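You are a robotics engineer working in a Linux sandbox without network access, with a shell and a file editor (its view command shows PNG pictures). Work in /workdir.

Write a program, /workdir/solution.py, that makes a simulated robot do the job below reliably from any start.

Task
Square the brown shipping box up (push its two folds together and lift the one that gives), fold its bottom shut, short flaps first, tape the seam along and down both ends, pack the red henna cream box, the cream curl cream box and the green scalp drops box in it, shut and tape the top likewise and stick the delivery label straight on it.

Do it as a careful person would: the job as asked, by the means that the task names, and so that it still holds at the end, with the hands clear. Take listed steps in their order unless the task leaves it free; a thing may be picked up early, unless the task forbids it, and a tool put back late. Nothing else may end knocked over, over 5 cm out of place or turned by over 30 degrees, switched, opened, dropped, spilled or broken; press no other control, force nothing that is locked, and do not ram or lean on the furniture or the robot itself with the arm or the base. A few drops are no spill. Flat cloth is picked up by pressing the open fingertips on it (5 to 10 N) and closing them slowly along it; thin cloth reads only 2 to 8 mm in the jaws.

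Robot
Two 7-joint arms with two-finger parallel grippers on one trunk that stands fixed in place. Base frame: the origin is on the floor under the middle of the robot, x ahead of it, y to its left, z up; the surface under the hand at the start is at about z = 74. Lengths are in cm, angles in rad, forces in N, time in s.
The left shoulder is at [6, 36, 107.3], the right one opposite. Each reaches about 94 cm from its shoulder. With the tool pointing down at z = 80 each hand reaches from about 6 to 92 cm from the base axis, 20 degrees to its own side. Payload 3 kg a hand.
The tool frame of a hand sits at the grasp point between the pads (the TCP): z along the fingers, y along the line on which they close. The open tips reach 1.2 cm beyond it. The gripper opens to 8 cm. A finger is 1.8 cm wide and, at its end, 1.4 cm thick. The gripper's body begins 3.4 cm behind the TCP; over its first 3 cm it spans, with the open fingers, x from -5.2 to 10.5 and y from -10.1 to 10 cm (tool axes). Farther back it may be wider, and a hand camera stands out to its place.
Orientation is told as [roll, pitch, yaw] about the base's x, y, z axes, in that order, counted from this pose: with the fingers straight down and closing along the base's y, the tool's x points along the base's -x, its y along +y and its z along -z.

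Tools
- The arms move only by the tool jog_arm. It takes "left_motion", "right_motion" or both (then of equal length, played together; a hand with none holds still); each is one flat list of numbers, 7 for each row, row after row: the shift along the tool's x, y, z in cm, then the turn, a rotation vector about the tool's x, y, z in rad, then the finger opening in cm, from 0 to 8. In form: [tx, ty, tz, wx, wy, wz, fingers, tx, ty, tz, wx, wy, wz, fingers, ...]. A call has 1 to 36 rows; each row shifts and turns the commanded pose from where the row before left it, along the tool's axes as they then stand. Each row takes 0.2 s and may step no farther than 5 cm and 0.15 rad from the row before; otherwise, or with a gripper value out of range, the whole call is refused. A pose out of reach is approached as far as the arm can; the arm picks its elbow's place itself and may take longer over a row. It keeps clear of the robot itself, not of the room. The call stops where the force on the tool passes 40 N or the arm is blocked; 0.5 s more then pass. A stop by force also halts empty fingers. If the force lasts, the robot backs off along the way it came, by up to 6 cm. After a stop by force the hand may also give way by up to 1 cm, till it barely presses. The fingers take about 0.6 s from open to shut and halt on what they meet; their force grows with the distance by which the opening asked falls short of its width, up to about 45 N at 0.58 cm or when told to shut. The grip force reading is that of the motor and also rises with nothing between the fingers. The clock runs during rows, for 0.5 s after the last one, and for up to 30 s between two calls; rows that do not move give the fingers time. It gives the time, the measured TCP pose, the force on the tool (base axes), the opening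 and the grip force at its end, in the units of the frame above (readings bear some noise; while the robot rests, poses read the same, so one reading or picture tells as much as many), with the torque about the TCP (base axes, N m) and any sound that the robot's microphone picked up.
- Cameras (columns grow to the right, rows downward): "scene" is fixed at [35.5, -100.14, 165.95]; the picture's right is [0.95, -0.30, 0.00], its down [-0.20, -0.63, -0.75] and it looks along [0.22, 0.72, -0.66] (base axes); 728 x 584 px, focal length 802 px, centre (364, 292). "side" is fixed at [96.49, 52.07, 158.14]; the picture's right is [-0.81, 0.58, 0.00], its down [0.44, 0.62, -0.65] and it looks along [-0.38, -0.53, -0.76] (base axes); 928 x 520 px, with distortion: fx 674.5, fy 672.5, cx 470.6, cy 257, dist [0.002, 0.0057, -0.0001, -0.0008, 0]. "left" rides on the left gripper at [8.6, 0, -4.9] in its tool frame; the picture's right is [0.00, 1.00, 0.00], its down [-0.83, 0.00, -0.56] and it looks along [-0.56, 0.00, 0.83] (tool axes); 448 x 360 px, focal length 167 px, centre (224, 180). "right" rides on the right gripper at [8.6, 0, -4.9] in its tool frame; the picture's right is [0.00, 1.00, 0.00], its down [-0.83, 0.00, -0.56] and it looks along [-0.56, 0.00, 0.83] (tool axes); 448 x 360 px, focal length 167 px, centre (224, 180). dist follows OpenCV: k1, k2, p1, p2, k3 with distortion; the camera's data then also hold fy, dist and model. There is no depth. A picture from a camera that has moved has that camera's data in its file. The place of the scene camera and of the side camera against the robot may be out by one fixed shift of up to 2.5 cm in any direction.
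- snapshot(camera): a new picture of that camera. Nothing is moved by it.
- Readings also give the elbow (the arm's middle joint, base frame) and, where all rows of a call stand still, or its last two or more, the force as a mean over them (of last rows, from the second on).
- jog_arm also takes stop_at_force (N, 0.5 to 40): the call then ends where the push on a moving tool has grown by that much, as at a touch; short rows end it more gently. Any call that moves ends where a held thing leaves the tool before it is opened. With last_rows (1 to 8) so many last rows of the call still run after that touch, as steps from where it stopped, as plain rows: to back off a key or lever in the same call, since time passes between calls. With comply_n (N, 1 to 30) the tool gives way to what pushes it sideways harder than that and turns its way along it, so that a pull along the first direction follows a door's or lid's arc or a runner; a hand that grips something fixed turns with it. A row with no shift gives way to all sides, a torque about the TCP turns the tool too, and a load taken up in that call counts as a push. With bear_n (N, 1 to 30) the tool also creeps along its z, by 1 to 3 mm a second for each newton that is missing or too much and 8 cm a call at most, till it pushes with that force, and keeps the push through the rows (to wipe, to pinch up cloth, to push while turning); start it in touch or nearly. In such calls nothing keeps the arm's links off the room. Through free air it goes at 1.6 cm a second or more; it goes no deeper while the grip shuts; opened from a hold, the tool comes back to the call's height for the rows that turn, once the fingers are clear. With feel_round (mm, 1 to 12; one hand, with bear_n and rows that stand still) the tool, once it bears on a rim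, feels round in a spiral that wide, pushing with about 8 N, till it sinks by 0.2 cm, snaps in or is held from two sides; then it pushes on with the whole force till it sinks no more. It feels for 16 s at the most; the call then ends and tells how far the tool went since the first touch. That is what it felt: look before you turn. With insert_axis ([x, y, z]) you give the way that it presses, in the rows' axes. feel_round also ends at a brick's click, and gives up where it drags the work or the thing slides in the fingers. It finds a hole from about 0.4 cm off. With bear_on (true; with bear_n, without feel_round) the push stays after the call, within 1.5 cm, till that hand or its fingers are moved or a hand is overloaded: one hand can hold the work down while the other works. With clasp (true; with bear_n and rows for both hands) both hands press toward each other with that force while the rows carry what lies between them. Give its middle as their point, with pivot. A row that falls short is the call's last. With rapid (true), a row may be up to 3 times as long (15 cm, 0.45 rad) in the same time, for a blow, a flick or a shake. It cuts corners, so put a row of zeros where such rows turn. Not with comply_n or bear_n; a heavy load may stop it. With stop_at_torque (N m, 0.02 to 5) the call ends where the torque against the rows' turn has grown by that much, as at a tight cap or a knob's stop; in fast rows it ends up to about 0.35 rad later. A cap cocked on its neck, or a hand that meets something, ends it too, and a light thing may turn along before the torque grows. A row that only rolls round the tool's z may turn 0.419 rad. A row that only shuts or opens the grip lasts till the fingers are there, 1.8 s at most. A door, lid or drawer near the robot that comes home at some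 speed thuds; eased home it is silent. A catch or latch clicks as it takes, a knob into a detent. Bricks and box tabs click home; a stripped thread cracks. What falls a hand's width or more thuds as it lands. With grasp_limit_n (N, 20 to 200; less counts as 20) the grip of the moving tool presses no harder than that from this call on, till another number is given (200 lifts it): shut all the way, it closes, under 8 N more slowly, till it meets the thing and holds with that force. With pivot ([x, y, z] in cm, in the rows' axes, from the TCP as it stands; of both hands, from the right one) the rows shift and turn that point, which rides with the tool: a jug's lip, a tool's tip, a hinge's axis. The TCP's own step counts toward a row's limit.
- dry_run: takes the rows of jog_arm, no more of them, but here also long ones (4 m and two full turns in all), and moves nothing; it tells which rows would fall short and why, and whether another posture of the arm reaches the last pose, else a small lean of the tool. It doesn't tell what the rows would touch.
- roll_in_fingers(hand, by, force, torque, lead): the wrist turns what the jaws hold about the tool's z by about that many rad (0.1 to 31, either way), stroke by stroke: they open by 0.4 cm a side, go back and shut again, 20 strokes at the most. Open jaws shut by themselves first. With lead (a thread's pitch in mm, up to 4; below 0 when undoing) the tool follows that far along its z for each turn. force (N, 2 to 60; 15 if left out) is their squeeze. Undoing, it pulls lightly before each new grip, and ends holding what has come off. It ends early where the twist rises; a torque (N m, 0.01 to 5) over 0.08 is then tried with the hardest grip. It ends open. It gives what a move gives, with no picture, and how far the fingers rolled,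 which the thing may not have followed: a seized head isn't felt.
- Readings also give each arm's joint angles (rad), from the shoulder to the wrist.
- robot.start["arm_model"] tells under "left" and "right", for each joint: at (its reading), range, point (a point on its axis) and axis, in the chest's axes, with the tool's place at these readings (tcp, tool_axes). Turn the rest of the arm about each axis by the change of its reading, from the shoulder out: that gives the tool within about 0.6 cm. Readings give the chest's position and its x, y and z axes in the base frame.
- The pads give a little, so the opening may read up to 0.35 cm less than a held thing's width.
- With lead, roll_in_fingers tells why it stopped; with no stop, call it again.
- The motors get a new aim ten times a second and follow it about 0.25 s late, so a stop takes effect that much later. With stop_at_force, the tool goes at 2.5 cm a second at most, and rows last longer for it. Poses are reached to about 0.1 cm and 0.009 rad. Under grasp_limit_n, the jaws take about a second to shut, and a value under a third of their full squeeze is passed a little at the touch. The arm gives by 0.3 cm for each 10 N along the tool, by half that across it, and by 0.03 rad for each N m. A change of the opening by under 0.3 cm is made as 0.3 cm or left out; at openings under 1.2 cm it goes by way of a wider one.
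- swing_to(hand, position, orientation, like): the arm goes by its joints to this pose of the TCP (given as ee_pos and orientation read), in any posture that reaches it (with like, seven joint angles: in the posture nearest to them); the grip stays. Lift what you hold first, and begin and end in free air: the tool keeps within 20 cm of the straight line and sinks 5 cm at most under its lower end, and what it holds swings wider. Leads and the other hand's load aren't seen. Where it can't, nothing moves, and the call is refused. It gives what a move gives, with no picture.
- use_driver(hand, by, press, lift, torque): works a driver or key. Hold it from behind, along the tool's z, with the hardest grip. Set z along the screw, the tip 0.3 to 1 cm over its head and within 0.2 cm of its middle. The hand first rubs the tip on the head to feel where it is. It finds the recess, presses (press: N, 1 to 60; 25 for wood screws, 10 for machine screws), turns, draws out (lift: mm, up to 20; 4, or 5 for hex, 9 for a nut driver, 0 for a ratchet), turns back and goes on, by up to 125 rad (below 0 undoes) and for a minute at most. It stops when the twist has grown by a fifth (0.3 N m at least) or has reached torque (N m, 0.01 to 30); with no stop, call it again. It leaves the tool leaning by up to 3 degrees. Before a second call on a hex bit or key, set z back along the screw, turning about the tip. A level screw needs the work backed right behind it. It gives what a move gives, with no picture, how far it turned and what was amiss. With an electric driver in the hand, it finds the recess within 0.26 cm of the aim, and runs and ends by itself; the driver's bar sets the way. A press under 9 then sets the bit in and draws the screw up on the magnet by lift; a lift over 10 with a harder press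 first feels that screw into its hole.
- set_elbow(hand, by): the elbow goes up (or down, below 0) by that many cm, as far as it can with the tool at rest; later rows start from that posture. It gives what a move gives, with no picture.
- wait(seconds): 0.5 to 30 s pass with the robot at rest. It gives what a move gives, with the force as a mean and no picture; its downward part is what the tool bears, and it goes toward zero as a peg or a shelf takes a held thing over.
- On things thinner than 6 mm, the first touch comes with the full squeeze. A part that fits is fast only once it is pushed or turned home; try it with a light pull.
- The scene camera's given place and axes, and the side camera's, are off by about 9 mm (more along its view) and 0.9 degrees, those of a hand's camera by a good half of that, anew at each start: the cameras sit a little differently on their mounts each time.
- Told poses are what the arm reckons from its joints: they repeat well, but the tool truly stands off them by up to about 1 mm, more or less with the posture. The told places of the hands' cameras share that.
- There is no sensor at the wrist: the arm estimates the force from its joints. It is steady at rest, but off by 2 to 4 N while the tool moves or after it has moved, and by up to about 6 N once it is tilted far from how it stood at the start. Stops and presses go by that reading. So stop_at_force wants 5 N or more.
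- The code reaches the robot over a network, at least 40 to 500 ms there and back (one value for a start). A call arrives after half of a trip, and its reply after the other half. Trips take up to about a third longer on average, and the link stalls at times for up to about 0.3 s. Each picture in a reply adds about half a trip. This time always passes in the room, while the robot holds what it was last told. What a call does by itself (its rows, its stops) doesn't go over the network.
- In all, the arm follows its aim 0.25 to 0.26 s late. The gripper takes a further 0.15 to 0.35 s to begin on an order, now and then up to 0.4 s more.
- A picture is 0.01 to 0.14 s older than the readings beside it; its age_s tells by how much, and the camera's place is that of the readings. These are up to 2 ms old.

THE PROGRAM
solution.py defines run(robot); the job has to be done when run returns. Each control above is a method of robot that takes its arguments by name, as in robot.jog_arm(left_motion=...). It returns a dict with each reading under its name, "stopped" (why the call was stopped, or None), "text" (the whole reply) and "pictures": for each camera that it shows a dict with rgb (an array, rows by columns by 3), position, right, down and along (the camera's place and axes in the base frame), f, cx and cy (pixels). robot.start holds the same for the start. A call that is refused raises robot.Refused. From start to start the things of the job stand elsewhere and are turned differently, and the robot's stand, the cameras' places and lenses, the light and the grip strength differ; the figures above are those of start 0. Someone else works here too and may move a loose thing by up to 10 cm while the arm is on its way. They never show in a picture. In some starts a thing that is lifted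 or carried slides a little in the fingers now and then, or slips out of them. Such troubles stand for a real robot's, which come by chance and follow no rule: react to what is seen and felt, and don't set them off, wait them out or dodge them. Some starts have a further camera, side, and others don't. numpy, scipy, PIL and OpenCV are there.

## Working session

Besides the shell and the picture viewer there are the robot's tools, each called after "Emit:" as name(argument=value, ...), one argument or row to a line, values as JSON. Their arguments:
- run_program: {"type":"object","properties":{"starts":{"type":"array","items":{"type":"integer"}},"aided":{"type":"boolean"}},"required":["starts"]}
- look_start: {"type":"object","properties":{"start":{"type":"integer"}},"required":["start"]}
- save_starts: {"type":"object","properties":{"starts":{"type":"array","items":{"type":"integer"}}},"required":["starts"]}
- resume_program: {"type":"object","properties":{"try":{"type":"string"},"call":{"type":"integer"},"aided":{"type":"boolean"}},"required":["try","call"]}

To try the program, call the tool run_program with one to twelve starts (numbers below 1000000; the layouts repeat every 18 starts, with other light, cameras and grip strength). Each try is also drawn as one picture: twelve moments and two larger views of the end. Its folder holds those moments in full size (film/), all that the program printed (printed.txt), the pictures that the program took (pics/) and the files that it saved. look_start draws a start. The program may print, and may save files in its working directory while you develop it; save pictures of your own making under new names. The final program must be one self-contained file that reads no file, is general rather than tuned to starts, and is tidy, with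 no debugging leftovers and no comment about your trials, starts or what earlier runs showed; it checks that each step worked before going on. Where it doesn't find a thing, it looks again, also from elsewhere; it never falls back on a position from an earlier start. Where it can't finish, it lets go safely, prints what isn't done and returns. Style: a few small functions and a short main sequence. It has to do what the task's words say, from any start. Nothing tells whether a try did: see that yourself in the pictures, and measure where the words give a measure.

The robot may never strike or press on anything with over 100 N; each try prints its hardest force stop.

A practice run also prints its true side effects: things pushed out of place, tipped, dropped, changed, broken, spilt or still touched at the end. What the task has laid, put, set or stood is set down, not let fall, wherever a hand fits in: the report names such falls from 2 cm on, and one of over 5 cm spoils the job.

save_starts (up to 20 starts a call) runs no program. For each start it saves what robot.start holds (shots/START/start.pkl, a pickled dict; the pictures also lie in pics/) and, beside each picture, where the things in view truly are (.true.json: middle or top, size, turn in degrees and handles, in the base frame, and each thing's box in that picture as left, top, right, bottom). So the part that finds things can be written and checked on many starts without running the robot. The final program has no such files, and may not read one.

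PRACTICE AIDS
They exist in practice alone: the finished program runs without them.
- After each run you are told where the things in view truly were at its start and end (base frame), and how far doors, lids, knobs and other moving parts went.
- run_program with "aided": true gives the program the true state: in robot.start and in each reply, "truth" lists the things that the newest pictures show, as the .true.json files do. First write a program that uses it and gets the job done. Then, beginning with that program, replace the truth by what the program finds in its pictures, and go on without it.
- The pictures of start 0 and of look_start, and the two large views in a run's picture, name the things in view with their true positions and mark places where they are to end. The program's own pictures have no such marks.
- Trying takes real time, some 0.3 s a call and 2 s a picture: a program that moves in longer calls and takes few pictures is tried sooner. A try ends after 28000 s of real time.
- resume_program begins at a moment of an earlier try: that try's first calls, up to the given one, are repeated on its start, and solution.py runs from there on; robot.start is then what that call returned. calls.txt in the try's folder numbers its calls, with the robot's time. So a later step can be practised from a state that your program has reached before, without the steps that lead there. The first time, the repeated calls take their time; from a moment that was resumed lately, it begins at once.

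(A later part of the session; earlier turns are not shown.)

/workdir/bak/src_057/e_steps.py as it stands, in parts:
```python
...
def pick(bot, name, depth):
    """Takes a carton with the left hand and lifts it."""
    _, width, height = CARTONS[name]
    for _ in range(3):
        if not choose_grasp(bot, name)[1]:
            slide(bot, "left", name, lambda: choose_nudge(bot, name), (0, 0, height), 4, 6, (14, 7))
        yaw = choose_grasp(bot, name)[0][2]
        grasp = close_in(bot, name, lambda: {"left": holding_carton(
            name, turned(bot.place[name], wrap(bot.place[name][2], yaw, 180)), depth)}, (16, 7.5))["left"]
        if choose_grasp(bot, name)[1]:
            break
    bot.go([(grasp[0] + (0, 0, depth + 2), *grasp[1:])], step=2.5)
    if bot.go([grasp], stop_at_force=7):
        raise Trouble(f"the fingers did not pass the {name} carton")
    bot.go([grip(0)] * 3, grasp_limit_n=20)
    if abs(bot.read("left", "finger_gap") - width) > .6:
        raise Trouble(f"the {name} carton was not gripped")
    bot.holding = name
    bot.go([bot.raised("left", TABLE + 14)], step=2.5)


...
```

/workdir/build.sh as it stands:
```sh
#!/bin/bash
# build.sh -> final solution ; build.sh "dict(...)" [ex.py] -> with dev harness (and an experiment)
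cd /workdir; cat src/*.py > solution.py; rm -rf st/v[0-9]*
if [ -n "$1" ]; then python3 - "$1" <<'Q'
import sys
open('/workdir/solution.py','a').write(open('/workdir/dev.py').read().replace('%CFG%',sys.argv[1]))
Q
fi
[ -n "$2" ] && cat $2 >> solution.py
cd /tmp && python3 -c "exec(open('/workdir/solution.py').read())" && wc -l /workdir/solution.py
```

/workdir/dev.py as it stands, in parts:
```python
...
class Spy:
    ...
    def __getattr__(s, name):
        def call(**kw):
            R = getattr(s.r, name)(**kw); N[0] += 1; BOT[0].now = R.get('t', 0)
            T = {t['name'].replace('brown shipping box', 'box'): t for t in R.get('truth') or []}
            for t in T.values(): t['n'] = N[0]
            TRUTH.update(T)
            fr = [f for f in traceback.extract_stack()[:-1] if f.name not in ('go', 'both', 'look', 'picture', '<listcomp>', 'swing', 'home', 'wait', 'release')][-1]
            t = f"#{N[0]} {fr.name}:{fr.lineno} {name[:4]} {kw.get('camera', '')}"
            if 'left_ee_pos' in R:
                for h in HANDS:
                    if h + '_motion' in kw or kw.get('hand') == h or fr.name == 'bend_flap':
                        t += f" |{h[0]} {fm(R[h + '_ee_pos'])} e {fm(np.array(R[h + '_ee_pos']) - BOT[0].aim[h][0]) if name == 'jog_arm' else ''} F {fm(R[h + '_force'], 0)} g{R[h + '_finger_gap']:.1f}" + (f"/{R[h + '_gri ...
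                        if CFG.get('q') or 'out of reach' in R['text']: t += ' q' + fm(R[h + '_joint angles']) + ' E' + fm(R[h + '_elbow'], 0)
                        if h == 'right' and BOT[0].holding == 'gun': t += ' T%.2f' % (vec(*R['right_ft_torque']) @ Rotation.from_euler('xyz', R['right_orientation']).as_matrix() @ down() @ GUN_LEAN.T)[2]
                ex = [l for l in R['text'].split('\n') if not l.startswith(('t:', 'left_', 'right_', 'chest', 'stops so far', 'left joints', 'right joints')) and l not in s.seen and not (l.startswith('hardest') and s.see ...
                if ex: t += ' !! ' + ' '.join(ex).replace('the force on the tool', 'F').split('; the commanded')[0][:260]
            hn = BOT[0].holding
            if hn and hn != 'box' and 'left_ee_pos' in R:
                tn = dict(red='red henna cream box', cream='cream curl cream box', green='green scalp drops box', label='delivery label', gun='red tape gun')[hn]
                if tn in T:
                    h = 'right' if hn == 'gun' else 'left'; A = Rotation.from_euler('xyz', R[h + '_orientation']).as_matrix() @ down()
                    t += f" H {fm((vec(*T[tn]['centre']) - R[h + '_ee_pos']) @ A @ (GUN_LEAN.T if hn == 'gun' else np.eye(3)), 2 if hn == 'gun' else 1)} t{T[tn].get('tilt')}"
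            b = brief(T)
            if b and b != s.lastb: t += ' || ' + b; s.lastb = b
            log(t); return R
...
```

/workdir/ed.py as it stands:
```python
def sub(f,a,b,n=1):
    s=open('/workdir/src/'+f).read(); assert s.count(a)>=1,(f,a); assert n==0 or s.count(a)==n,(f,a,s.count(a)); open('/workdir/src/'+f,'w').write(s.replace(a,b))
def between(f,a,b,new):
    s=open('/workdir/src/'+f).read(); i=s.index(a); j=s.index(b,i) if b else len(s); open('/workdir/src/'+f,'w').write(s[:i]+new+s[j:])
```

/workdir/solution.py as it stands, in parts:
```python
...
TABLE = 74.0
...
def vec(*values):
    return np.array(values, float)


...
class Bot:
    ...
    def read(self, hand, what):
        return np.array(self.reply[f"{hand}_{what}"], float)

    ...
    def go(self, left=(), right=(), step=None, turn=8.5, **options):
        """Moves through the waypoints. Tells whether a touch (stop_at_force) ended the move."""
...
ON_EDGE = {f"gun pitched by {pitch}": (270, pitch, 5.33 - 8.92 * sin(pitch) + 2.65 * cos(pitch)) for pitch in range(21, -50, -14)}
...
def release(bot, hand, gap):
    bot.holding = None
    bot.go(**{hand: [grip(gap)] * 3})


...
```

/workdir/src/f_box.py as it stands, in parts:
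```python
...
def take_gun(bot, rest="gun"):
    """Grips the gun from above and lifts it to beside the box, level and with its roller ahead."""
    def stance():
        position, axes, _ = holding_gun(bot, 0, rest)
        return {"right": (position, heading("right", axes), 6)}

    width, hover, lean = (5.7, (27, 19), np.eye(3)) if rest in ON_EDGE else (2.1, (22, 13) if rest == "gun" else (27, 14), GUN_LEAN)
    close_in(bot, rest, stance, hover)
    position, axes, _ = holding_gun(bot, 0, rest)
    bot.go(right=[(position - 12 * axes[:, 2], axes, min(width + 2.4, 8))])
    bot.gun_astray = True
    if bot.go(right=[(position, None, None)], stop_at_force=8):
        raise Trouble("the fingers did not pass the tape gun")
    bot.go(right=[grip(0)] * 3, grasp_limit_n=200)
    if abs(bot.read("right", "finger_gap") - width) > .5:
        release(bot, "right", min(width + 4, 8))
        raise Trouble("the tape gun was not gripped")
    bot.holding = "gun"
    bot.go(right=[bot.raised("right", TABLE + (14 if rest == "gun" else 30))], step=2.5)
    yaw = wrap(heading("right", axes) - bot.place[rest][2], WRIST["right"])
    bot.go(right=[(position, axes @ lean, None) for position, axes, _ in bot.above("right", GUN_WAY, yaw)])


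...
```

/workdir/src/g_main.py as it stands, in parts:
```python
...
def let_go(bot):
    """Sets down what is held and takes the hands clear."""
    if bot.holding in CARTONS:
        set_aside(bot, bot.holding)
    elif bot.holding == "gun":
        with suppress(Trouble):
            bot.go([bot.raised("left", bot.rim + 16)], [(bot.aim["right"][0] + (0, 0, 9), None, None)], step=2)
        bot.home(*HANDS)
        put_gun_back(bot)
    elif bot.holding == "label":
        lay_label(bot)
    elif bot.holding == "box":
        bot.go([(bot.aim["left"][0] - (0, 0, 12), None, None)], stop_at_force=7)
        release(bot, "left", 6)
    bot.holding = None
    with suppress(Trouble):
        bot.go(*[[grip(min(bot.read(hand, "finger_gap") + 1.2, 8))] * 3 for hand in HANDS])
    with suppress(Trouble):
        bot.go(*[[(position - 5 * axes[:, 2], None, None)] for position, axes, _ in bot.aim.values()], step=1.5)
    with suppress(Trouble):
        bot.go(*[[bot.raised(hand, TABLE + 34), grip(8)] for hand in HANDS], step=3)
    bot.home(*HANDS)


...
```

```bash
cd /workdir && for r in 112_start13 113_start166 111_start74; do echo $r; grep "take_gun\|roll_gun" runs/$r/log.txt | grep "t1[0-9][0-9]\|t[4-9][0-9]$\|held" | sed 's/jog_  //; s/ e [-0-9.,]* F [-0-9,]*//; s/||.*//; s/(right hand): the held.*/LOST/; s/!! stopped in row//; s/(right hand): F changed.*asked//' | awk '{$3="";print}' | cut -c1-90 | head -14; done
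```

```text
112_start13
#33 take_gun:1147  75.7,-36.0,83.3 g8.0
#35 take_gun:1154  75.6,-36.1,104.1 g5.4/22 T0.11 H -4.56,-0.13,2.02 t90
#36 take_gun:1156  58.0,-52.0,104.2 g5.4/21 T-0.20 H -4.55,-0.17,1.96 t90
#37 roll_gun:1199  57.0,-50.1,87.1 g5.4/22 T-0.19 H -4.60,-0.19,2.05 t45
#38 roll_gun:1200  57.0,-50.0,82.2 g5.4/22 T-0.13 16 H -4.62,-0.19,2.08 t45
#98 take_gun:1156  58.1,-52.0,104.1 g2.2/22 T-0.03 H -4.42,1.67,0.33 t2
#149 take_gun:1147  52.9,-42.2,77.0 g4.5 !! the right forearm leant on something, up to 6 
#150 take_gun:1149  52.9,-42.3,77.0 g2.2/22 !! the right forearm leant on something, up to
#151 take_gun:1154  52.8,-42.3,104.2 g2.2/22 T0.07 !! the right forearm leant on something
#152 take_gun:1156  58.0,-52.0,104.1 g2.2/22 T-0.05 H -4.63,-1.74,4.26 t144
#153 roll_gun:1199  48.0,-50.1,87.2 g2.2/22 T0.29 H -4.55,-1.77,4.45 t98
#154 roll_gun:1200  47.9,-50.1,83.3 g2.2/22 T0.08 13 H -4.53,-1.73,4.49 t98
#156 roll_gun:1203  46.5,-55.5,108.0 g8.0
#191 take_gun:1154  55.6,-45.1,104.0 g5.4/22 T-0.04 H 2.59,0.15,3.71 t90
113_start166
#32 take_gun:1145  77.0,-19.0,94.6 g8.0
#33 take_gun:1147  76.7,-20.9,89.2 g8.0 19
#70 take_gun:1145  77.0,-18.9,94.5 g8.0
#71 take_gun:1147  76.8,-20.9,89.2 g8.0 20
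#108 take_gun:1145  77.0,-18.8,94.4 g8.0
#109 take_gun:1147  76.8,-21.0,89.0 g8.0 21
#146 take_gun:1145  77.0,-19.0,94.5 g8.0
#147 take_gun:1147  76.4,-23.1,83.2 g8.0
#148 take_gun:1149  76.4,-23.0,83.2 g5.4/24
#149 take_gun:1154  76.4,-23.1,104.0 g5.4/24 T-0.05 H -4.13,-0.17,2.76 t91
#150 take_gun:1156  57.9,-52.0,104.0 g5.4/24 T0.09 H -4.22,-0.07,2.73 t91
#151 roll_gun:1199  57.0,-49.9,87.2 g5.4/24 T-0.01 H -4.18,-0.06,2.72 t46
#152 roll_gun:1200  56.9,-50.0,82.3 g5.4/24 T-0.15 16 H -4.17,-0.12,2.66 t45
#281 take_gun:1154  72.3,-43.6,104.1 g2.2/24 T0.06 H -4.75,-1.72,4.20 t145
111_start74
#159 roll_gun:1193  48.1,-50.0,87.1 g2.2/43 T0.71 H -4.15,1.74,0.14 t85
#160 roll_gun:1194  48.1,-50.0,83.6 g2.2/44 T0.65 13 H -4.19,1.76,0.09 t85
#190 take_gun:1144  45.1,-51.5,76.9 g4.4
#192 take_gun:1151  45.0,-51.7,104.0 g2.2/43 T0.10 H -4.32,1.76,0 t0
#246 take_gun:1151  44.1,-58.3,104.0 g3.4/43 T0.18 H -5.57,0.01,1.86 t90
#247 take_gun:1152  58.2,-52.0,104.2 g0.0/31 T0.13 !! heard: thud stopped in row 8 LOST
#282 take_gun:1151  59.4,-66.2,103.8 g2.2/43 T0.01 H -5.91,-1.74,-0.08 t177
#283 take_gun:1152  58.0,-51.9,103.9 g2.2/43 T0.16 H -5.92,-1.67,-0.04 t176
#284 roll_gun:1193  48.0,-50.0,87.0 g2.2/43 T0.76 H -5.90,-1.70,0.04 t100
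#285 roll_gun:1194  48.0,-49.9,83.2 g2.2/42 T0.88 13 H -5.86,-1.75,-0.01 t100
#287 roll_gun:1196  47.9,-48.0,108.0 g8.0
#317 take_gun:1151  42.6,-54.2,98.4 g0.3 T0.22 !! heard: thud stopped in row 9 LOST
#678 take_gun:1151  70.7,-40.5,104.0 g3.4/42 T0.17 H -9.55,-0.05,0.17 t90
#679 take_gun:1152  58.0,-52.0,104.0 g3.4/42 T0.24 H -9.51,-0.03,0.56 t90
```

```bash
cd /workdir && python3 - <<'E'
exec(open('ed.py').read())
sub('f_box.py','(5.7, (27, 19), np.eye(3))','(5.3, (27, 19), np.eye(3))')
sub('f_box.py','''"finger_gap") - width) > .5:
        release(bot, "right", min(width + 4, 8))''','''"finger_gap") - width) > .6:
        release(bot, "right", min(width + 4, 8))''')
sub('f_box.py','min(width + 2.4, 8)','8 if rest in ON_EDGE else 4.5')
sub('f_box.py','    bot.holding = "gun"\n','    bot.holding = rest\n')
sub('g_main.py','elif bot.holding == "gun":','elif bot.holding in ("gun", "fallen gun"):')
sub('g_main.py','''    elif bot.holding == "box":
        bot.go([(bot.aim["left"][0] - (0, 0, 12), None, None)], stop_at_force=7)
        release(bot, "left", 6)
''','''    elif bot.holding:
        hand = "left" if bot.holding == "box" else "right"
        bot.go(**{hand: [(vec(*bot.aim[hand][0][:2], TABLE + 3), None, None)]}, stop_at_force=7)
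        release(bot, hand, 8)
''')
s=open('/workdir/dev.py').read().replace("hn = BOT[0].holding\n","hn = BOT[0].holding; hn = 'gun' if hn and 'gun' in hn else hn\n"); open('/workdir/dev.py','w').write(s)
E
./build.sh && python3 -m pyflakes solution.py 2>&1 | head; awk 'length>150' solution.py | wc -l; rm -rf bak/src_114; cp -r src bak/src_114
```

```text
1446 /workdir/solution.py
python3.13: No module named pyflakes
0
```

Emit:
run_program(
  starts=[218,219,220,221,222,223],
)

```text
start 218: the program ran to its end; ended at 862 s after 446 calls; force stops 0; side effects: none; picture: runs/114_start218/film.png
truly, at the start (base frame, cm): brown shipping box middle [70.6, -16.3, 74.2], turned -79.0 degrees; red henna cream box middle [55.9, 2.2, 75.8], turned -84.0 degrees; brown shipping box inside top [66.2, -17.2, 82.8], turned -79.0 degrees; cream curl cream box middle [44.5, 21.7, 75.9], turned -123.0 degrees; green scalp drops box middle [70.7, 22.1, 75.8], turned 92.0 degrees; delivery label middle [80.2, 10.6, 81.5], turned -77.0 degrees; brown shipping box left bottom flap middle [61.1, -14.6, 74.9], turned to 0.0 degrees (shut 90.0, open 0.0); brown shipping box front bottom flap middle [61.4, -18.1, 74.2], turned to 0.0 degrees (shut 90.0, open 0.0); brown shipping box left wall middle [69.9, -12.9, 74.9], turned to 2.0 degrees (shut 90.0, open 0.0); brown shipping box back bottom flap middle [64.5, -34.8, 75.2], turned to 0.0 degrees (shut 90.0, open 0.0); brown shipping box back wall middle [73.8, -33.0, 75.2], turned to 178.0 degrees (shut 90.0, open 0.0); brown shipping box left top flap middle [78.7, -11.2, 74.9], turned to 0.0 degrees (shut 90.0, open 0.0); brown shipping box front top flap middle [79.8, -14.6, 74.2], turned to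 0.0 degrees (shut 90.0, open 0.0); brown shipping box right bottom flap middle [65.6, -38.1, 74.5], turned to -0.0 degrees (shut 90.0, open 0.0); brown shipping box right wall middle [74.4, -36.5, 74.5], turned to 2.0 degrees (shut 90.0, open 0.0); brown shipping box back top flap middle [83.0, -31.2, 75.2], turned to 0.0 degrees (shut 90.0, open 0.0)
truly, at the end (base frame, cm): brown shipping box middle [58.7, -23.1, 79.2], turned -151.0 degrees; red henna cream box middle [54.0, -15.5, 80.1], turned -150.0 degrees; brown shipping box inside top [54.5, -15.6, 74.8], turned -151.0 degrees; cream curl cream box middle [56.1, -14.3, 76.5], turned -150.0 degrees; green scalp drops box middle [51.6, -17.1, 76.4], turned -150.0 degrees; delivery label middle [56.4, -18.9, 84.5], turned -61.0 degrees; red tape gun middle [52.6, -49.3, 76.9], turned -13.0 degrees; brown shipping box right top flap middle [47.4, -19.4, 83.9], turned to 90.0 degrees (shut 90.0, open 0.0); brown shipping box front top flap middle [56.6, -19.4, 84.3], turned to 90.2 degrees (shut 90.0, open 0.0); brown shipping box right wall middle [43.6, -21.5, 79.2], turned to 88.6 degrees (shut 90.0, open 0.0); brown shipping box back top flap middle [52.0, -11.9, 84.3], turned to 90.2 degrees (shut 90.0, open 0.0); brown shipping box back wall middle [49.9, -8.2, 79.2], turned to 91.4 degrees (shut 90.0, open 0.0); brown shipping box right bottom flap middle [47.4, -19.4, 74.5], turned to 89.7 degrees (shut 90.0, open 0.0)
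truly, parts that move: brown shipping box left bottom flap turns from 90 (shut) to 0 (open) degrees: 0 at the start, 0 to 145.5 on the way, 89.7 at the end; brown shipping box front bottom flap turns from 90 (shut) to 0 (open) degrees: 0 at the start, -4.4 to 90.4 on the way, 90 at the end; brown shipping box left wall turns from 90 (shut) to 0 (open) degrees: 2 at the start, 2 to 99.4 on the way, 88.6 at the end; brown shipping box back bottom flap turns from 90 (shut) to 0 (open) degrees: 0 at the start, -7.7 to 90.5 on the way, 90 at the end; brown shipping box back wall turns from 90 (shut) to 0 (open) degrees: 178 at the start, 80.6 to 178 on the way, 91.4 at the end; brown shipping box left top flap turns from 90 (shut) to 0 (open) degrees: 0 at the start, 0 to 146.4 on the way, 90 at the end; brown shipping box front top flap turns from 90 (shut) to 0 (open) degrees: 0 at the start, -0.4 to 90.3 on the way, 90.2 at the end; brown shipping box right bottom flap turns from 90 (shut) to 0 (open) degrees: -0 at the start, -0 to 147 on the way, 89.7 at the end
Trouble with making room: the cream carton was not gripped

start 219: the program ran to its end; ended at 813 s after 437 calls; force stops 0; side effects: none; picture: runs/114_start219/film.png
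truly, at the start (base frame, cm): red henna cream box middle [58.5, 1.8, 75.8], turned -82.0 degrees; brown shipping box inside top [61.9, -10.3, 82.8], turned -169.0 degrees; cream curl cream box middle [47.7, 14.0, 75.9], turned 38.0 degrees; green scalp drops box middle [67.9, 13.2, 75.8], turned 25.0 degrees; delivery label middle [77.9, 1.1, 81.5], turned -84.0 degrees; brown shipping box back wall middle [46.1, -18.0, 75.2], turned to 178.0 degrees (shut 90.0, open 0.0); brown shipping box back top flap middle [47.9, -27.2, 75.2], turned to 0.0 degrees (shut 90.0, open 0.0); brown shipping box right top flap middle [44.4, -27.5, 74.5], turned to -0.0 degrees (shut 90.0, open 0.0); brown shipping box right wall middle [42.6, -18.6, 74.5], turned to 2.0 degrees (shut 90.0, open 0.0); brown shipping box back bottom flap middle [44.3, -8.8, 75.2], turned to 0.0 degrees (shut 90.0, open 0.0); brown shipping box right bottom flap middle [40.9, -9.8, 74.5], turned to -0.0 degrees (shut 90.0, open 0.0); brown shipping box front top flap middle [64.5, -23.9, 74.2], turned to 0.0 degrees (shut 90.0, open 0.0); brown shipping box left top flap middle [67.9, -22.9, 74.9], turned to 0.0 degrees (shut 90.0, open 0.0); brown shipping box left wall middle [66.2, -14.0, 74.9], turned to 2.0 degrees (shut 90.0, open 0.0); label feeder middle [80.5, 1.4, 77.7], turned -84.0 degrees; brown shipping box front bottom flap middle [61.0, -5.5, 74.2], turned to 0.0 degrees (shut 90.0, open 0.0)
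truly, at the end (base frame, cm): brown shipping box middle [55.5, -28.1, 79.2], turned -171.0 degrees; red henna cream box middle [54.0, -19.5, 80.1], turned -170.0 degrees; brown shipping box inside top [54.2, -19.5, 74.8], turned -171.0 degrees; cream curl cream box middle [56.2, -18.9, 76.5], turned 9.0 degrees; green scalp drops box middle [51.1, -19.8, 76.4], turned 9.0 degrees; delivery label middle [54.4, -23.7, 84.5], turned -81.0 degrees; brown shipping box front top flap middle [54.8, -23.8, 84.3], turned to 90.2 degrees (shut 90.0, open 0.0); brown shipping box right top flap middle [46.2, -20.6, 83.9], turned to 89.9 degrees (shut 90.0, open 0.0); brown shipping box right wall middle [42.0, -21.4, 79.2], turned to 88.9 degrees (shut 90.0, open 0.0); brown shipping box left top flap middle [61.8, -18.4, 83.9], turned to 89.9 degrees (shut 90.0, open 0.0); brown shipping box back top flap middle [53.2, -15.2, 84.3], turned to 90.2 degrees (shut 90.0, open 0.0); brown shipping box front bottom flap middle [54.8, -23.8, 74.2], turned to 90.0 degrees (shut 90.0, open 0.0)
truly, parts that move: brown shipping box back wall turns from 90 (shut) to 0 (open) degrees: 178 at the start, 80.8 to 178 on the way, 91.1 at the end; brown shipping box back top flap turns from 90 (shut) to 0 (open) degrees: 0 at the start, -1.2 to 90.3 on the way, 90.2 at the end; brown shipping box right top flap turns from 90 (shut) to 0 (open) degrees: -0 at the start, -0 to 146.5 on the way, 89.9 at the end; brown shipping box right wall turns from 90 (shut) to 0 (open) degrees: 2 at the start, 2 to 99.2 on the way, 88.9 at the end; brown shipping box back bottom flap turns from 90 (shut) to 0 (open) degrees: 0 at the start, -7.2 to 90.5 on the way, 90 at the end; brown shipping box right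 bottom flap turns from 90 (shut) to 0 (open) degrees: -0 at the start, -0 to 148.4 on the way, 89.7 at the end; brown shipping box front top flap turns from 90 (shut) to 0 (open) degrees: 0 at the start, 0 to 90.3 on the way, 90.2 at the end; brown shipping box left top flap turns from 90 (shut) to 0 (open) degrees: 0 at the start, 0 to 147.3 on the way, 89.9 at the end

start 220: the program ran to its end; ended at 783 s after 422 calls; force stops 0; side effects: none; picture: runs/114_start220/film.png
truly, at the start (base frame, cm): brown shipping box middle [52.5, -19.5, 74.2], turned -83.0 degrees; red henna cream box middle [68.3, -2.9, 75.8], turned -109.0 degrees; brown shipping box inside top [48.1, -20.1, 82.8], turned -83.0 degrees; cream curl cream box middle [67.8, 8.6, 75.9], turned -68.0 degrees; green scalp drops box middle [67.1, 22.6, 75.8], turned -128.0 degrees; delivery label middle [82.6, -3.9, 81.5], turned -72.0 degrees; brown shipping box front bottom flap middle [43.2, -20.7, 74.2], turned to 0.0 degrees (shut 90.0, open 0.0); brown shipping box left bottom flap middle [43.2, -17.2, 74.9], turned to 0.0 degrees (shut 90.0, open 0.0); brown shipping box left wall middle [52.1, -16.0, 74.9], turned to 2.0 degrees (shut 90.0, open 0.0); brown shipping box back bottom flap middle [45.3, -37.5, 75.2], turned to 0.0 degrees (shut 90.0, open 0.0); brown shipping box back wall middle [54.6, -36.4, 75.2], turned to 178.0 degrees (shut 90.0, open 0.0); brown shipping box left top flap middle [61.0, -14.9, 74.9], turned to 0.0 degrees (shut 90.0, open 0.0); brown shipping box front top flap middle [61.8, -18.3, 74.2], turned to 0.0 degrees (shut 90.0, open 0.0); brown shipping box right bottom flap middle [46.2, -41.0, 74.5], turned to -0.0 degrees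 (shut 90.0, open 0.0); brown shipping box right wall middle [55.1, -39.9, 74.5], turned to 2.0 degrees (shut 90.0, open 0.0); brown shipping box back top flap middle [64.0, -35.2, 75.2], turned to 0.0 degrees (shut 90.0, open 0.0)
truly, at the end (base frame, cm): brown shipping box middle [51.8, -25.2, 79.2], turned -161.0 degrees; red henna cream box middle [48.9, -16.8, 80.1], turned -160.0 degrees; brown shipping box inside top [49.0, -17.0, 74.8], turned -161.0 degrees; cream curl cream box middle [51.0, -16.1, 76.5], turned 19.0 degrees; green scalp drops box middle [46.1, -18.0, 76.4], turned -160.0 degrees; delivery label middle [50.5, -20.9, 84.5], turned -71.0 degrees; brown shipping box front top flap middle [50.4, -21.2, 84.3], turned to 90.2 degrees (shut 90.0, open 0.0); red tape gun middle [60.3, -62.8, 76.9], turned 18.0 degrees; brown shipping box right top flap middle [41.4, -19.6, 83.9], turned to 89.9 degrees (shut 90.0, open 0.0); brown shipping box right wall middle [37.3, -21.0, 79.2], turned to 89.0 degrees (shut 90.0, open 0.0); brown shipping box left top flap middle [56.3, -14.6, 83.9], turned to 89.9 degrees (shut 90.0, open 0.0); brown shipping box back top flap middle [47.3, -13.0, 84.3], turned to 90.2 degrees (shut 90.0, open 0.0); brown shipping box front bottom flap middle [50.4, -21.2, 74.2], turned to 90.0 degrees (shut 90.0, open 0.0); brown shipping box right bottom flap middle [41.4, -19.6, 74.5], turned to 89.7 degrees (shut 90.0, open 0.0); brown shipping box back wall middle [45.9, -8.9, 79.2], turned to 91.0 degrees (shut 90.0, open 0.0)
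truly, parts that move: brown shipping box front bottom flap turns from 90 (shut) to 0 (open) degrees: 0 at the start, -4.4 to 90.3 on the way, 90 at the end; brown shipping box left bottom flap turns from 90 (shut) to 0 (open) degrees: 0 at the start, 0 to 145.7 on the way, 89.7 at the end; brown shipping box left wall turns from 90 (shut) to 0 (open) degrees: 2 at the start, 2 to 99.5 on the way, 89 at the end; brown shipping box back bottom flap turns from 90 (shut) to 0 (open) degrees: 0 at the start, -7.3 to 90.4 on the way, 90 at the end; brown shipping box back wall turns from 90 (shut) to 0 (open) degrees: 178 at the start, 80.5 to 178 on the way, 91 at the end; brown shipping box left top flap turns from 90 (shut) to 0 (open) degrees: 0 at the start, -0.5 to 145.6 on the way, 89.9 at the end; brown shipping box front top flap turns from 90 (shut) to 0 (open) degrees: 0 at the start, 0 to 90.3 on the way, 90.2 at the end; brown shipping box right bottom flap turns from 90 (shut) to 0 (open) degrees: -0 at the start, -0 to 145.3 on the way, 89.7 at the end

start 221: the program ran to its end; ended at 784 s after 403 calls; force stops 0; side effects: none; picture: runs/114_start221/film.png
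truly, at the start (base frame, cm): brown shipping box middle [61.1, -17.3, 74.2], turned -90.0 degrees; red henna cream box middle [50.0, 9.5, 75.8], turned 6.0 degrees; brown shipping box inside top [56.6, -17.4, 82.8], turned -90.0 degrees; cream curl cream box middle [69.6, 15.2, 75.9], turned 118.0 degrees; green scalp drops box middle [64.4, 30.7, 75.8], turned 115.0 degrees; delivery label middle [85.9, 1.9, 81.5], turned -88.0 degrees; brown shipping box front bottom flap middle [51.7, -17.4, 74.2], turned to 0.0 degrees (shut 90.0, open 0.0); brown shipping box left bottom flap middle [52.0, -13.9, 74.9], turned to 0.0 degrees (shut 90.0, open 0.0); brown shipping box back bottom flap middle [51.8, -34.4, 75.2], turned to 0.0 degrees (shut 90.0, open 0.0); brown shipping box left wall middle [61.0, -13.8, 74.9], turned to 2.0 degrees (shut 90.0, open 0.0); brown shipping box right bottom flap middle [52.2, -37.9, 74.5], turned to -0.0 degrees (shut 90.0, open 0.0); brown shipping box back wall middle [61.2, -34.3, 75.2], turned to 178.0 degrees (shut 90.0, open 0.0); brown shipping box right wall middle [61.2, -37.8, 74.5], turned to 2.0 degrees (shut 90.0, open 0.0); brown shipping box left top flap middle [70.0, -13.7, 74.9], turned to 0.0 degrees (shut 90.0, open 0.0); brown shipping box front top flap middle [70.4, -17.2, 74.2], turned to 0.0 degrees (shut 90.0, open 0.0); brown shipping box back top flap middle [70.6, -34.2, 75.2], turned to 0.0 degrees (shut 90.0, open 0.0)
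truly, at the end (base frame, cm): brown shipping box middle [58.9, -23.4, 79.2], turned -152.0 degrees; red henna cream box middle [54.4, -15.7, 80.1], turned 30.0 degrees; brown shipping box inside top [54.8, -15.7, 74.8], turned -152.0 degrees; cream curl cream box middle [56.6, -14.8, 76.5], turned -151.0 degrees; green scalp drops box middle [51.8, -17.2, 76.4], turned -151.0 degrees; delivery label middle [56.7, -19.1, 84.5], turned -62.0 degrees; brown shipping box right top flap middle [47.5, -19.5, 83.9], turned to 90.0 degrees (shut 90.0, open 0.0); brown shipping box front top flap middle [56.8, -19.6, 84.3], turned to 90.2 degrees (shut 90.0, open 0.0); brown shipping box right wall middle [43.8, -21.6, 79.2], turned to 88.0 degrees (shut 90.0, open 0.0); brown shipping box back top flap middle [52.2, -12.2, 84.3], turned to 90.2 degrees (shut 90.0, open 0.0); brown shipping box back wall middle [50.2, -8.4, 79.2], turned to 92.0 degrees (shut 90.0, open 0.0)
truly, parts that move: brown shipping box front bottom flap turns from 90 (shut) to 0 (open) degrees: 0 at the start, -4.5 to 90.4 on the way, 90 at the end; brown shipping box left bottom flap turns from 90 (shut) to 0 (open) degrees: 0 at the start, 0 to 146.3 on the way, 89.7 at the end; brown shipping box back bottom flap turns from 90 (shut) to 0 (open) degrees: 0 at the start, -6.8 to 90.5 on the way, 90 at the end; brown shipping box left wall turns from 90 (shut) to 0 (open) degrees: 2 at the start, 2 to 99.2 on the way, 88 at the end; brown shipping box right bottom flap turns from 90 (shut) to 0 (open) degrees: -0 at the start, -0 to 147 on the way, 89.7 at the end; brown shipping box back wall turns from 90 (shut) to 0 (open) degrees: 178 at the start, 80.8 to 178 on the way, 92 at the end;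 brown shipping box right wall turns from 90 (shut) to 0 (open) degrees: 2 at the start, 2 to 99.2 on the way, 88 at the end; brown shipping box left top flap turns from 90 (shut) to 0 (open) degrees: 0 at the start, 0 to 148.1 on the way, 90 at the end
Trouble with making room: the red slipped out of the hand

start 222: the program ran to its end; ended at 1259 s after 604 calls; force stops 0; side effects: none; picture: runs/114_start222/film.png
truly, at the start (base frame, cm): red henna cream box middle [67.5, -5.2, 75.8], turned -112.0 degrees; brown shipping box inside top [73.9, -28.3, 82.8], turned 165.0 degrees; cream curl cream box middle [52.9, 6.6, 75.9], turned 174.0 degrees; green scalp drops box middle [58.5, 23.1, 75.8], turned 142.0 degrees; delivery label middle [80.2, 2.8, 81.5], turned -93.0 degrees; brown shipping box back top flap middle [54.0, -37.4, 75.2], turned to 0.0 degrees (shut 90.0, open 0.0); brown shipping box right top flap middle [50.7, -36.1, 74.5], turned to -0.0 degrees (shut 90.0, open 0.0); brown shipping box back wall middle [56.4, -28.3, 75.2], turned to 178.0 degrees (shut 90.0, open 0.0); brown shipping box back bottom flap middle [58.7, -19.2, 75.2], turned to 0.0 degrees (shut 90.0, open 0.0); brown shipping box right bottom flap middle [55.2, -18.7, 74.5], turned to -0.0 degrees (shut 90.0, open 0.0); brown shipping box front top flap middle [70.4, -41.7, 74.2], turned to 0.0 degrees (shut 90.0, open 0.0); brown shipping box left top flap middle [73.9, -42.2, 74.9], turned to 0.0 degrees (shut 90.0, open 0.0); brown shipping box left wall middle [76.2, -33.5, 74.9], turned to 2.0 degrees (shut 90.0, open 0.0); brown shipping box front bottom flap middle [75.2, -23.5, 74.2], turned to 0.0 degrees (shut 90.0, open 0.0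); red tape gun middle [71.4, -58.4, 76.9], turned 32.0 degrees; brown shipping box left bottom flap middle [78.5, -24.8, 74.9], turned to 0.0 degrees (shut 90.0, open 0.0)
truly, at the end (base frame, cm): brown shipping box middle [58.5, -25.0, 79.2], turned -156.0 degrees; red henna cream box middle [55.0, -17.0, 80.1], turned 25.0 degrees; brown shipping box inside top [55.0, -17.1, 74.8], turned -156.0 degrees; cream curl cream box middle [57.1, -16.4, 76.5], turned -156.0 degrees; green scalp drops box middle [52.0, -18.2, 76.4], turned -157.0 degrees; delivery label middle [56.8, -20.9, 84.5], turned -66.0 degrees; brown shipping box right top flap middle [47.6, -20.2, 83.9], turned to 89.9 degrees (shut 90.0, open 0.0); brown shipping box front top flap middle [56.7, -21.1, 84.3], turned to 90.2 degrees (shut 90.0, open 0.0); brown shipping box right wall middle [43.7, -22.0, 79.2], turned to 89.0 degrees (shut 90.0, open 0.0); red tape gun middle [71.8, -58.4, 76.9], turned 31.0 degrees; brown shipping box back top flap middle [53.0, -13.2, 84.3], turned to 90.2 degrees (shut 90.0, open 0.0); brown shipping box right bottom flap middle [47.6, -20.2, 74.5], turned to 89.7 degrees (shut 90.0, open 0.0); brown shipping box left top flap middle [62.1, -14.0, 83.9], turned to 89.9 degrees (shut 90.0, open 0.0); brown shipping box front bottom flap middle [56.7, -21.1, 74.2], turned to 90.0 degrees (shut 90.0, open 0.0); brown shipping box back wall middle [51.2, -9.2, 79.2], turned to 91.0 degrees (shut 90.0, open 0.0)
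truly, parts that move: brown shipping box back top flap turns from 90 (shut) to 0 (open) degrees: 0 at the start, -0.7 to 90.3 on the way, 90.2 at the end; brown shipping box right top flap turns from 90 (shut) to 0 (open) degrees: -0 at the start, -0 to 144.7 on the way, 89.9 at the end; brown shipping box back wall turns from 90 (shut) to 0 (open) degrees: 178 at the start, 80.6 to 178 on the way, 91 at the end; brown shipping box back bottom flap turns from 90 (shut) to 0 (open) degrees: 0 at the start, -7 to 90.4 on the way, 90 at the end; brown shipping box right bottom flap turns from 90 (shut) to 0 (open) degrees: -0 at the start, -0 to 146.5 on the way, 89.7 at the end; brown shipping box front top flap turns from 90 (shut) to 0 (open) degrees: 0 at the start, -0.5 to 90.3 on the way, 90.2 at the end; brown shipping box left top flap turns from 90 (shut) to 0 (open) degrees: 0 at the start, 0 to 146.3 on the way, 89.9 at the end; brown shipping box left wall turns from 90 (shut) to 0 (open) degrees: 2 at the start, 2 to 99.4 on the way, 89 at the end
Trouble with taping the top: the gun slipped out of the hand
Trouble with putting the tape gun back: the gun pitched by 21 slipped out of the hand

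start 223: the program ran to its end; ended at 804 s after 432 calls; force stops 1, the hardest at 40 N; side effects: none; picture: runs/114_start223/film.png
truly, at the start (base frame, cm): brown shipping box middle [58.0, -11.7, 74.2], turned -120.0 degrees; red henna cream box middle [53.9, 8.2, 75.8], turned 96.0 degrees; brown shipping box inside top [54.2, -9.5, 82.8], turned -120.0 degrees; cream curl cream box middle [59.2, 17.8, 75.9], turned -92.0 degrees; green scalp drops box middle [68.5, 31.5, 75.8], turned 96.0 degrees; delivery label middle [73.6, 16.7, 81.5], turned -66.0 degrees; brown shipping box back wall middle [49.6, -26.4, 75.2], turned to 178.0 degrees (shut 90.0, open 0.0); brown shipping box back bottom flap middle [41.4, -21.7, 75.2], turned to 0.0 degrees (shut 90.0, open 0.0); brown shipping box right wall middle [47.8, -29.5, 74.5], turned to 2.0 degrees (shut 90.0, open 0.0); brown shipping box right bottom flap middle [40.0, -25.0, 74.5], turned to -0.0 degrees (shut 90.0, open 0.0); brown shipping box back top flap middle [57.7, -31.1, 75.2], turned to 0.0 degrees (shut 90.0, open 0.0); brown shipping box right top flap middle [55.6, -33.9, 74.5], turned to -0.0 degrees (shut 90.0, open 0.0); brown shipping box front bottom flap middle [49.9, -7.0, 74.2], turned to 0.0 degrees (shut 90.0, open 0.0); brown shipping box left wall middle [59.8, -8.6, 74.9], turned to 2.0 degrees (shut 90.0, open 0.0); label feeder middle [75.9, 17.8, 77.7], turned -66.0 degrees; brown shipping box left bottom flap middle [52.0, -4.2, 74.9], turned to 0.0 degrees (shut 90.0, open 0.0)
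truly, at the end (base frame, cm): brown shipping box middle [60.1, -22.8, 79.2], turned -151.0 degrees; red henna cream box middle [55.8, -15.0, 80.1], turned 30.0 degrees; brown shipping box inside top [55.8, -15.3, 74.8], turned -151.0 degrees; cream curl cream box middle [57.8, -13.8, 76.5], turned -152.0 degrees; delivery label middle [57.7, -19.0, 84.5], turned -61.0 degrees; red tape gun middle [56.2, -57.3, 76.9], turned 31.0 degrees; brown shipping box right top flap middle [48.8, -19.1, 83.9], turned to 90.0 degrees (shut 90.0, open 0.0); brown shipping box front top flap middle [58.0, -19.1, 84.3], turned to 90.2 degrees (shut 90.0, open 0.0); brown shipping box right wall middle [45.1, -21.3, 79.2], turned to 89.2 degrees (shut 90.0, open 0.0); label feeder middle [75.9, 17.8, 77.7], turned -66.0 degrees; brown shipping box back wall middle [51.3, -7.8, 79.2], turned to 90.8 degrees (shut 90.0, open 0.0); brown shipping box back top flap middle [53.5, -11.6, 84.3], turned to 90.2 degrees (shut 90.0, open 0.0); brown shipping box right bottom flap middle [48.8, -19.1, 74.5], turned to 89.7 degrees (shut 90.0, open 0.0)
truly, parts that move: brown shipping box back wall turns from 90 (shut) to 0 (open) degrees: 178 at the start, 80.2 to 178 on the way, 90.8 at the end; brown shipping box back bottom flap turns from 90 (shut) to 0 (open) degrees: 0 at the start, -7.7 to 90.4 on the way, 90 at the end; brown shipping box right wall turns from 90 (shut) to 0 (open) degrees: 2 at the start, 2 to 99.8 on the way, 89.2 at the end; brown shipping box right bottom flap turns from 90 (shut) to 0 (open) degrees: -0 at the start, -0 to 145.3 on the way, 89.7 at the end; brown shipping box back top flap turns from 90 (shut) to 0 (open) degrees: 0 at the start, -1.5 to 90.3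 on the way, 90.2 at the end; brown shipping box right top flap turns from 90 (shut) to 0 (open) degrees: -0 at the start, -0 to 145.8 on the way, 90 at the end; brown shipping box front bottom flap turns from 90 (shut) to 0 (open) degrees: 0 at the start, -4.2 to 90.4 on the way, 90 at the end; brown shipping box left wall turns from 90 (shut) to 0 (open) degrees: 2 at the start, 2 to 99.8 on the way, 89.2 at the end
Trouble with packing the red carton: stopped in row 5 (left hand): the force on the tool passed its limit at 40 N (the readings are from after the stop); the commanded pose is now the measured one
```

```bash
cd /workdir && python3 proof.py 114 && ls -la proof.png && diff <(cat src/*.py) <(cat bak/src_114/*.py) && echo same && wc -l solution.py && cp solution.py /tmp/sol_before.py && ./build.sh && cmp solution.py /tmp/sol_before.py && echo identical
```

```text
-rw-r--r-- 1 agent agent 2556030 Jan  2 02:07 proof.png
same
1446 solution.py
1446 /workdir/solution.py
identical
```

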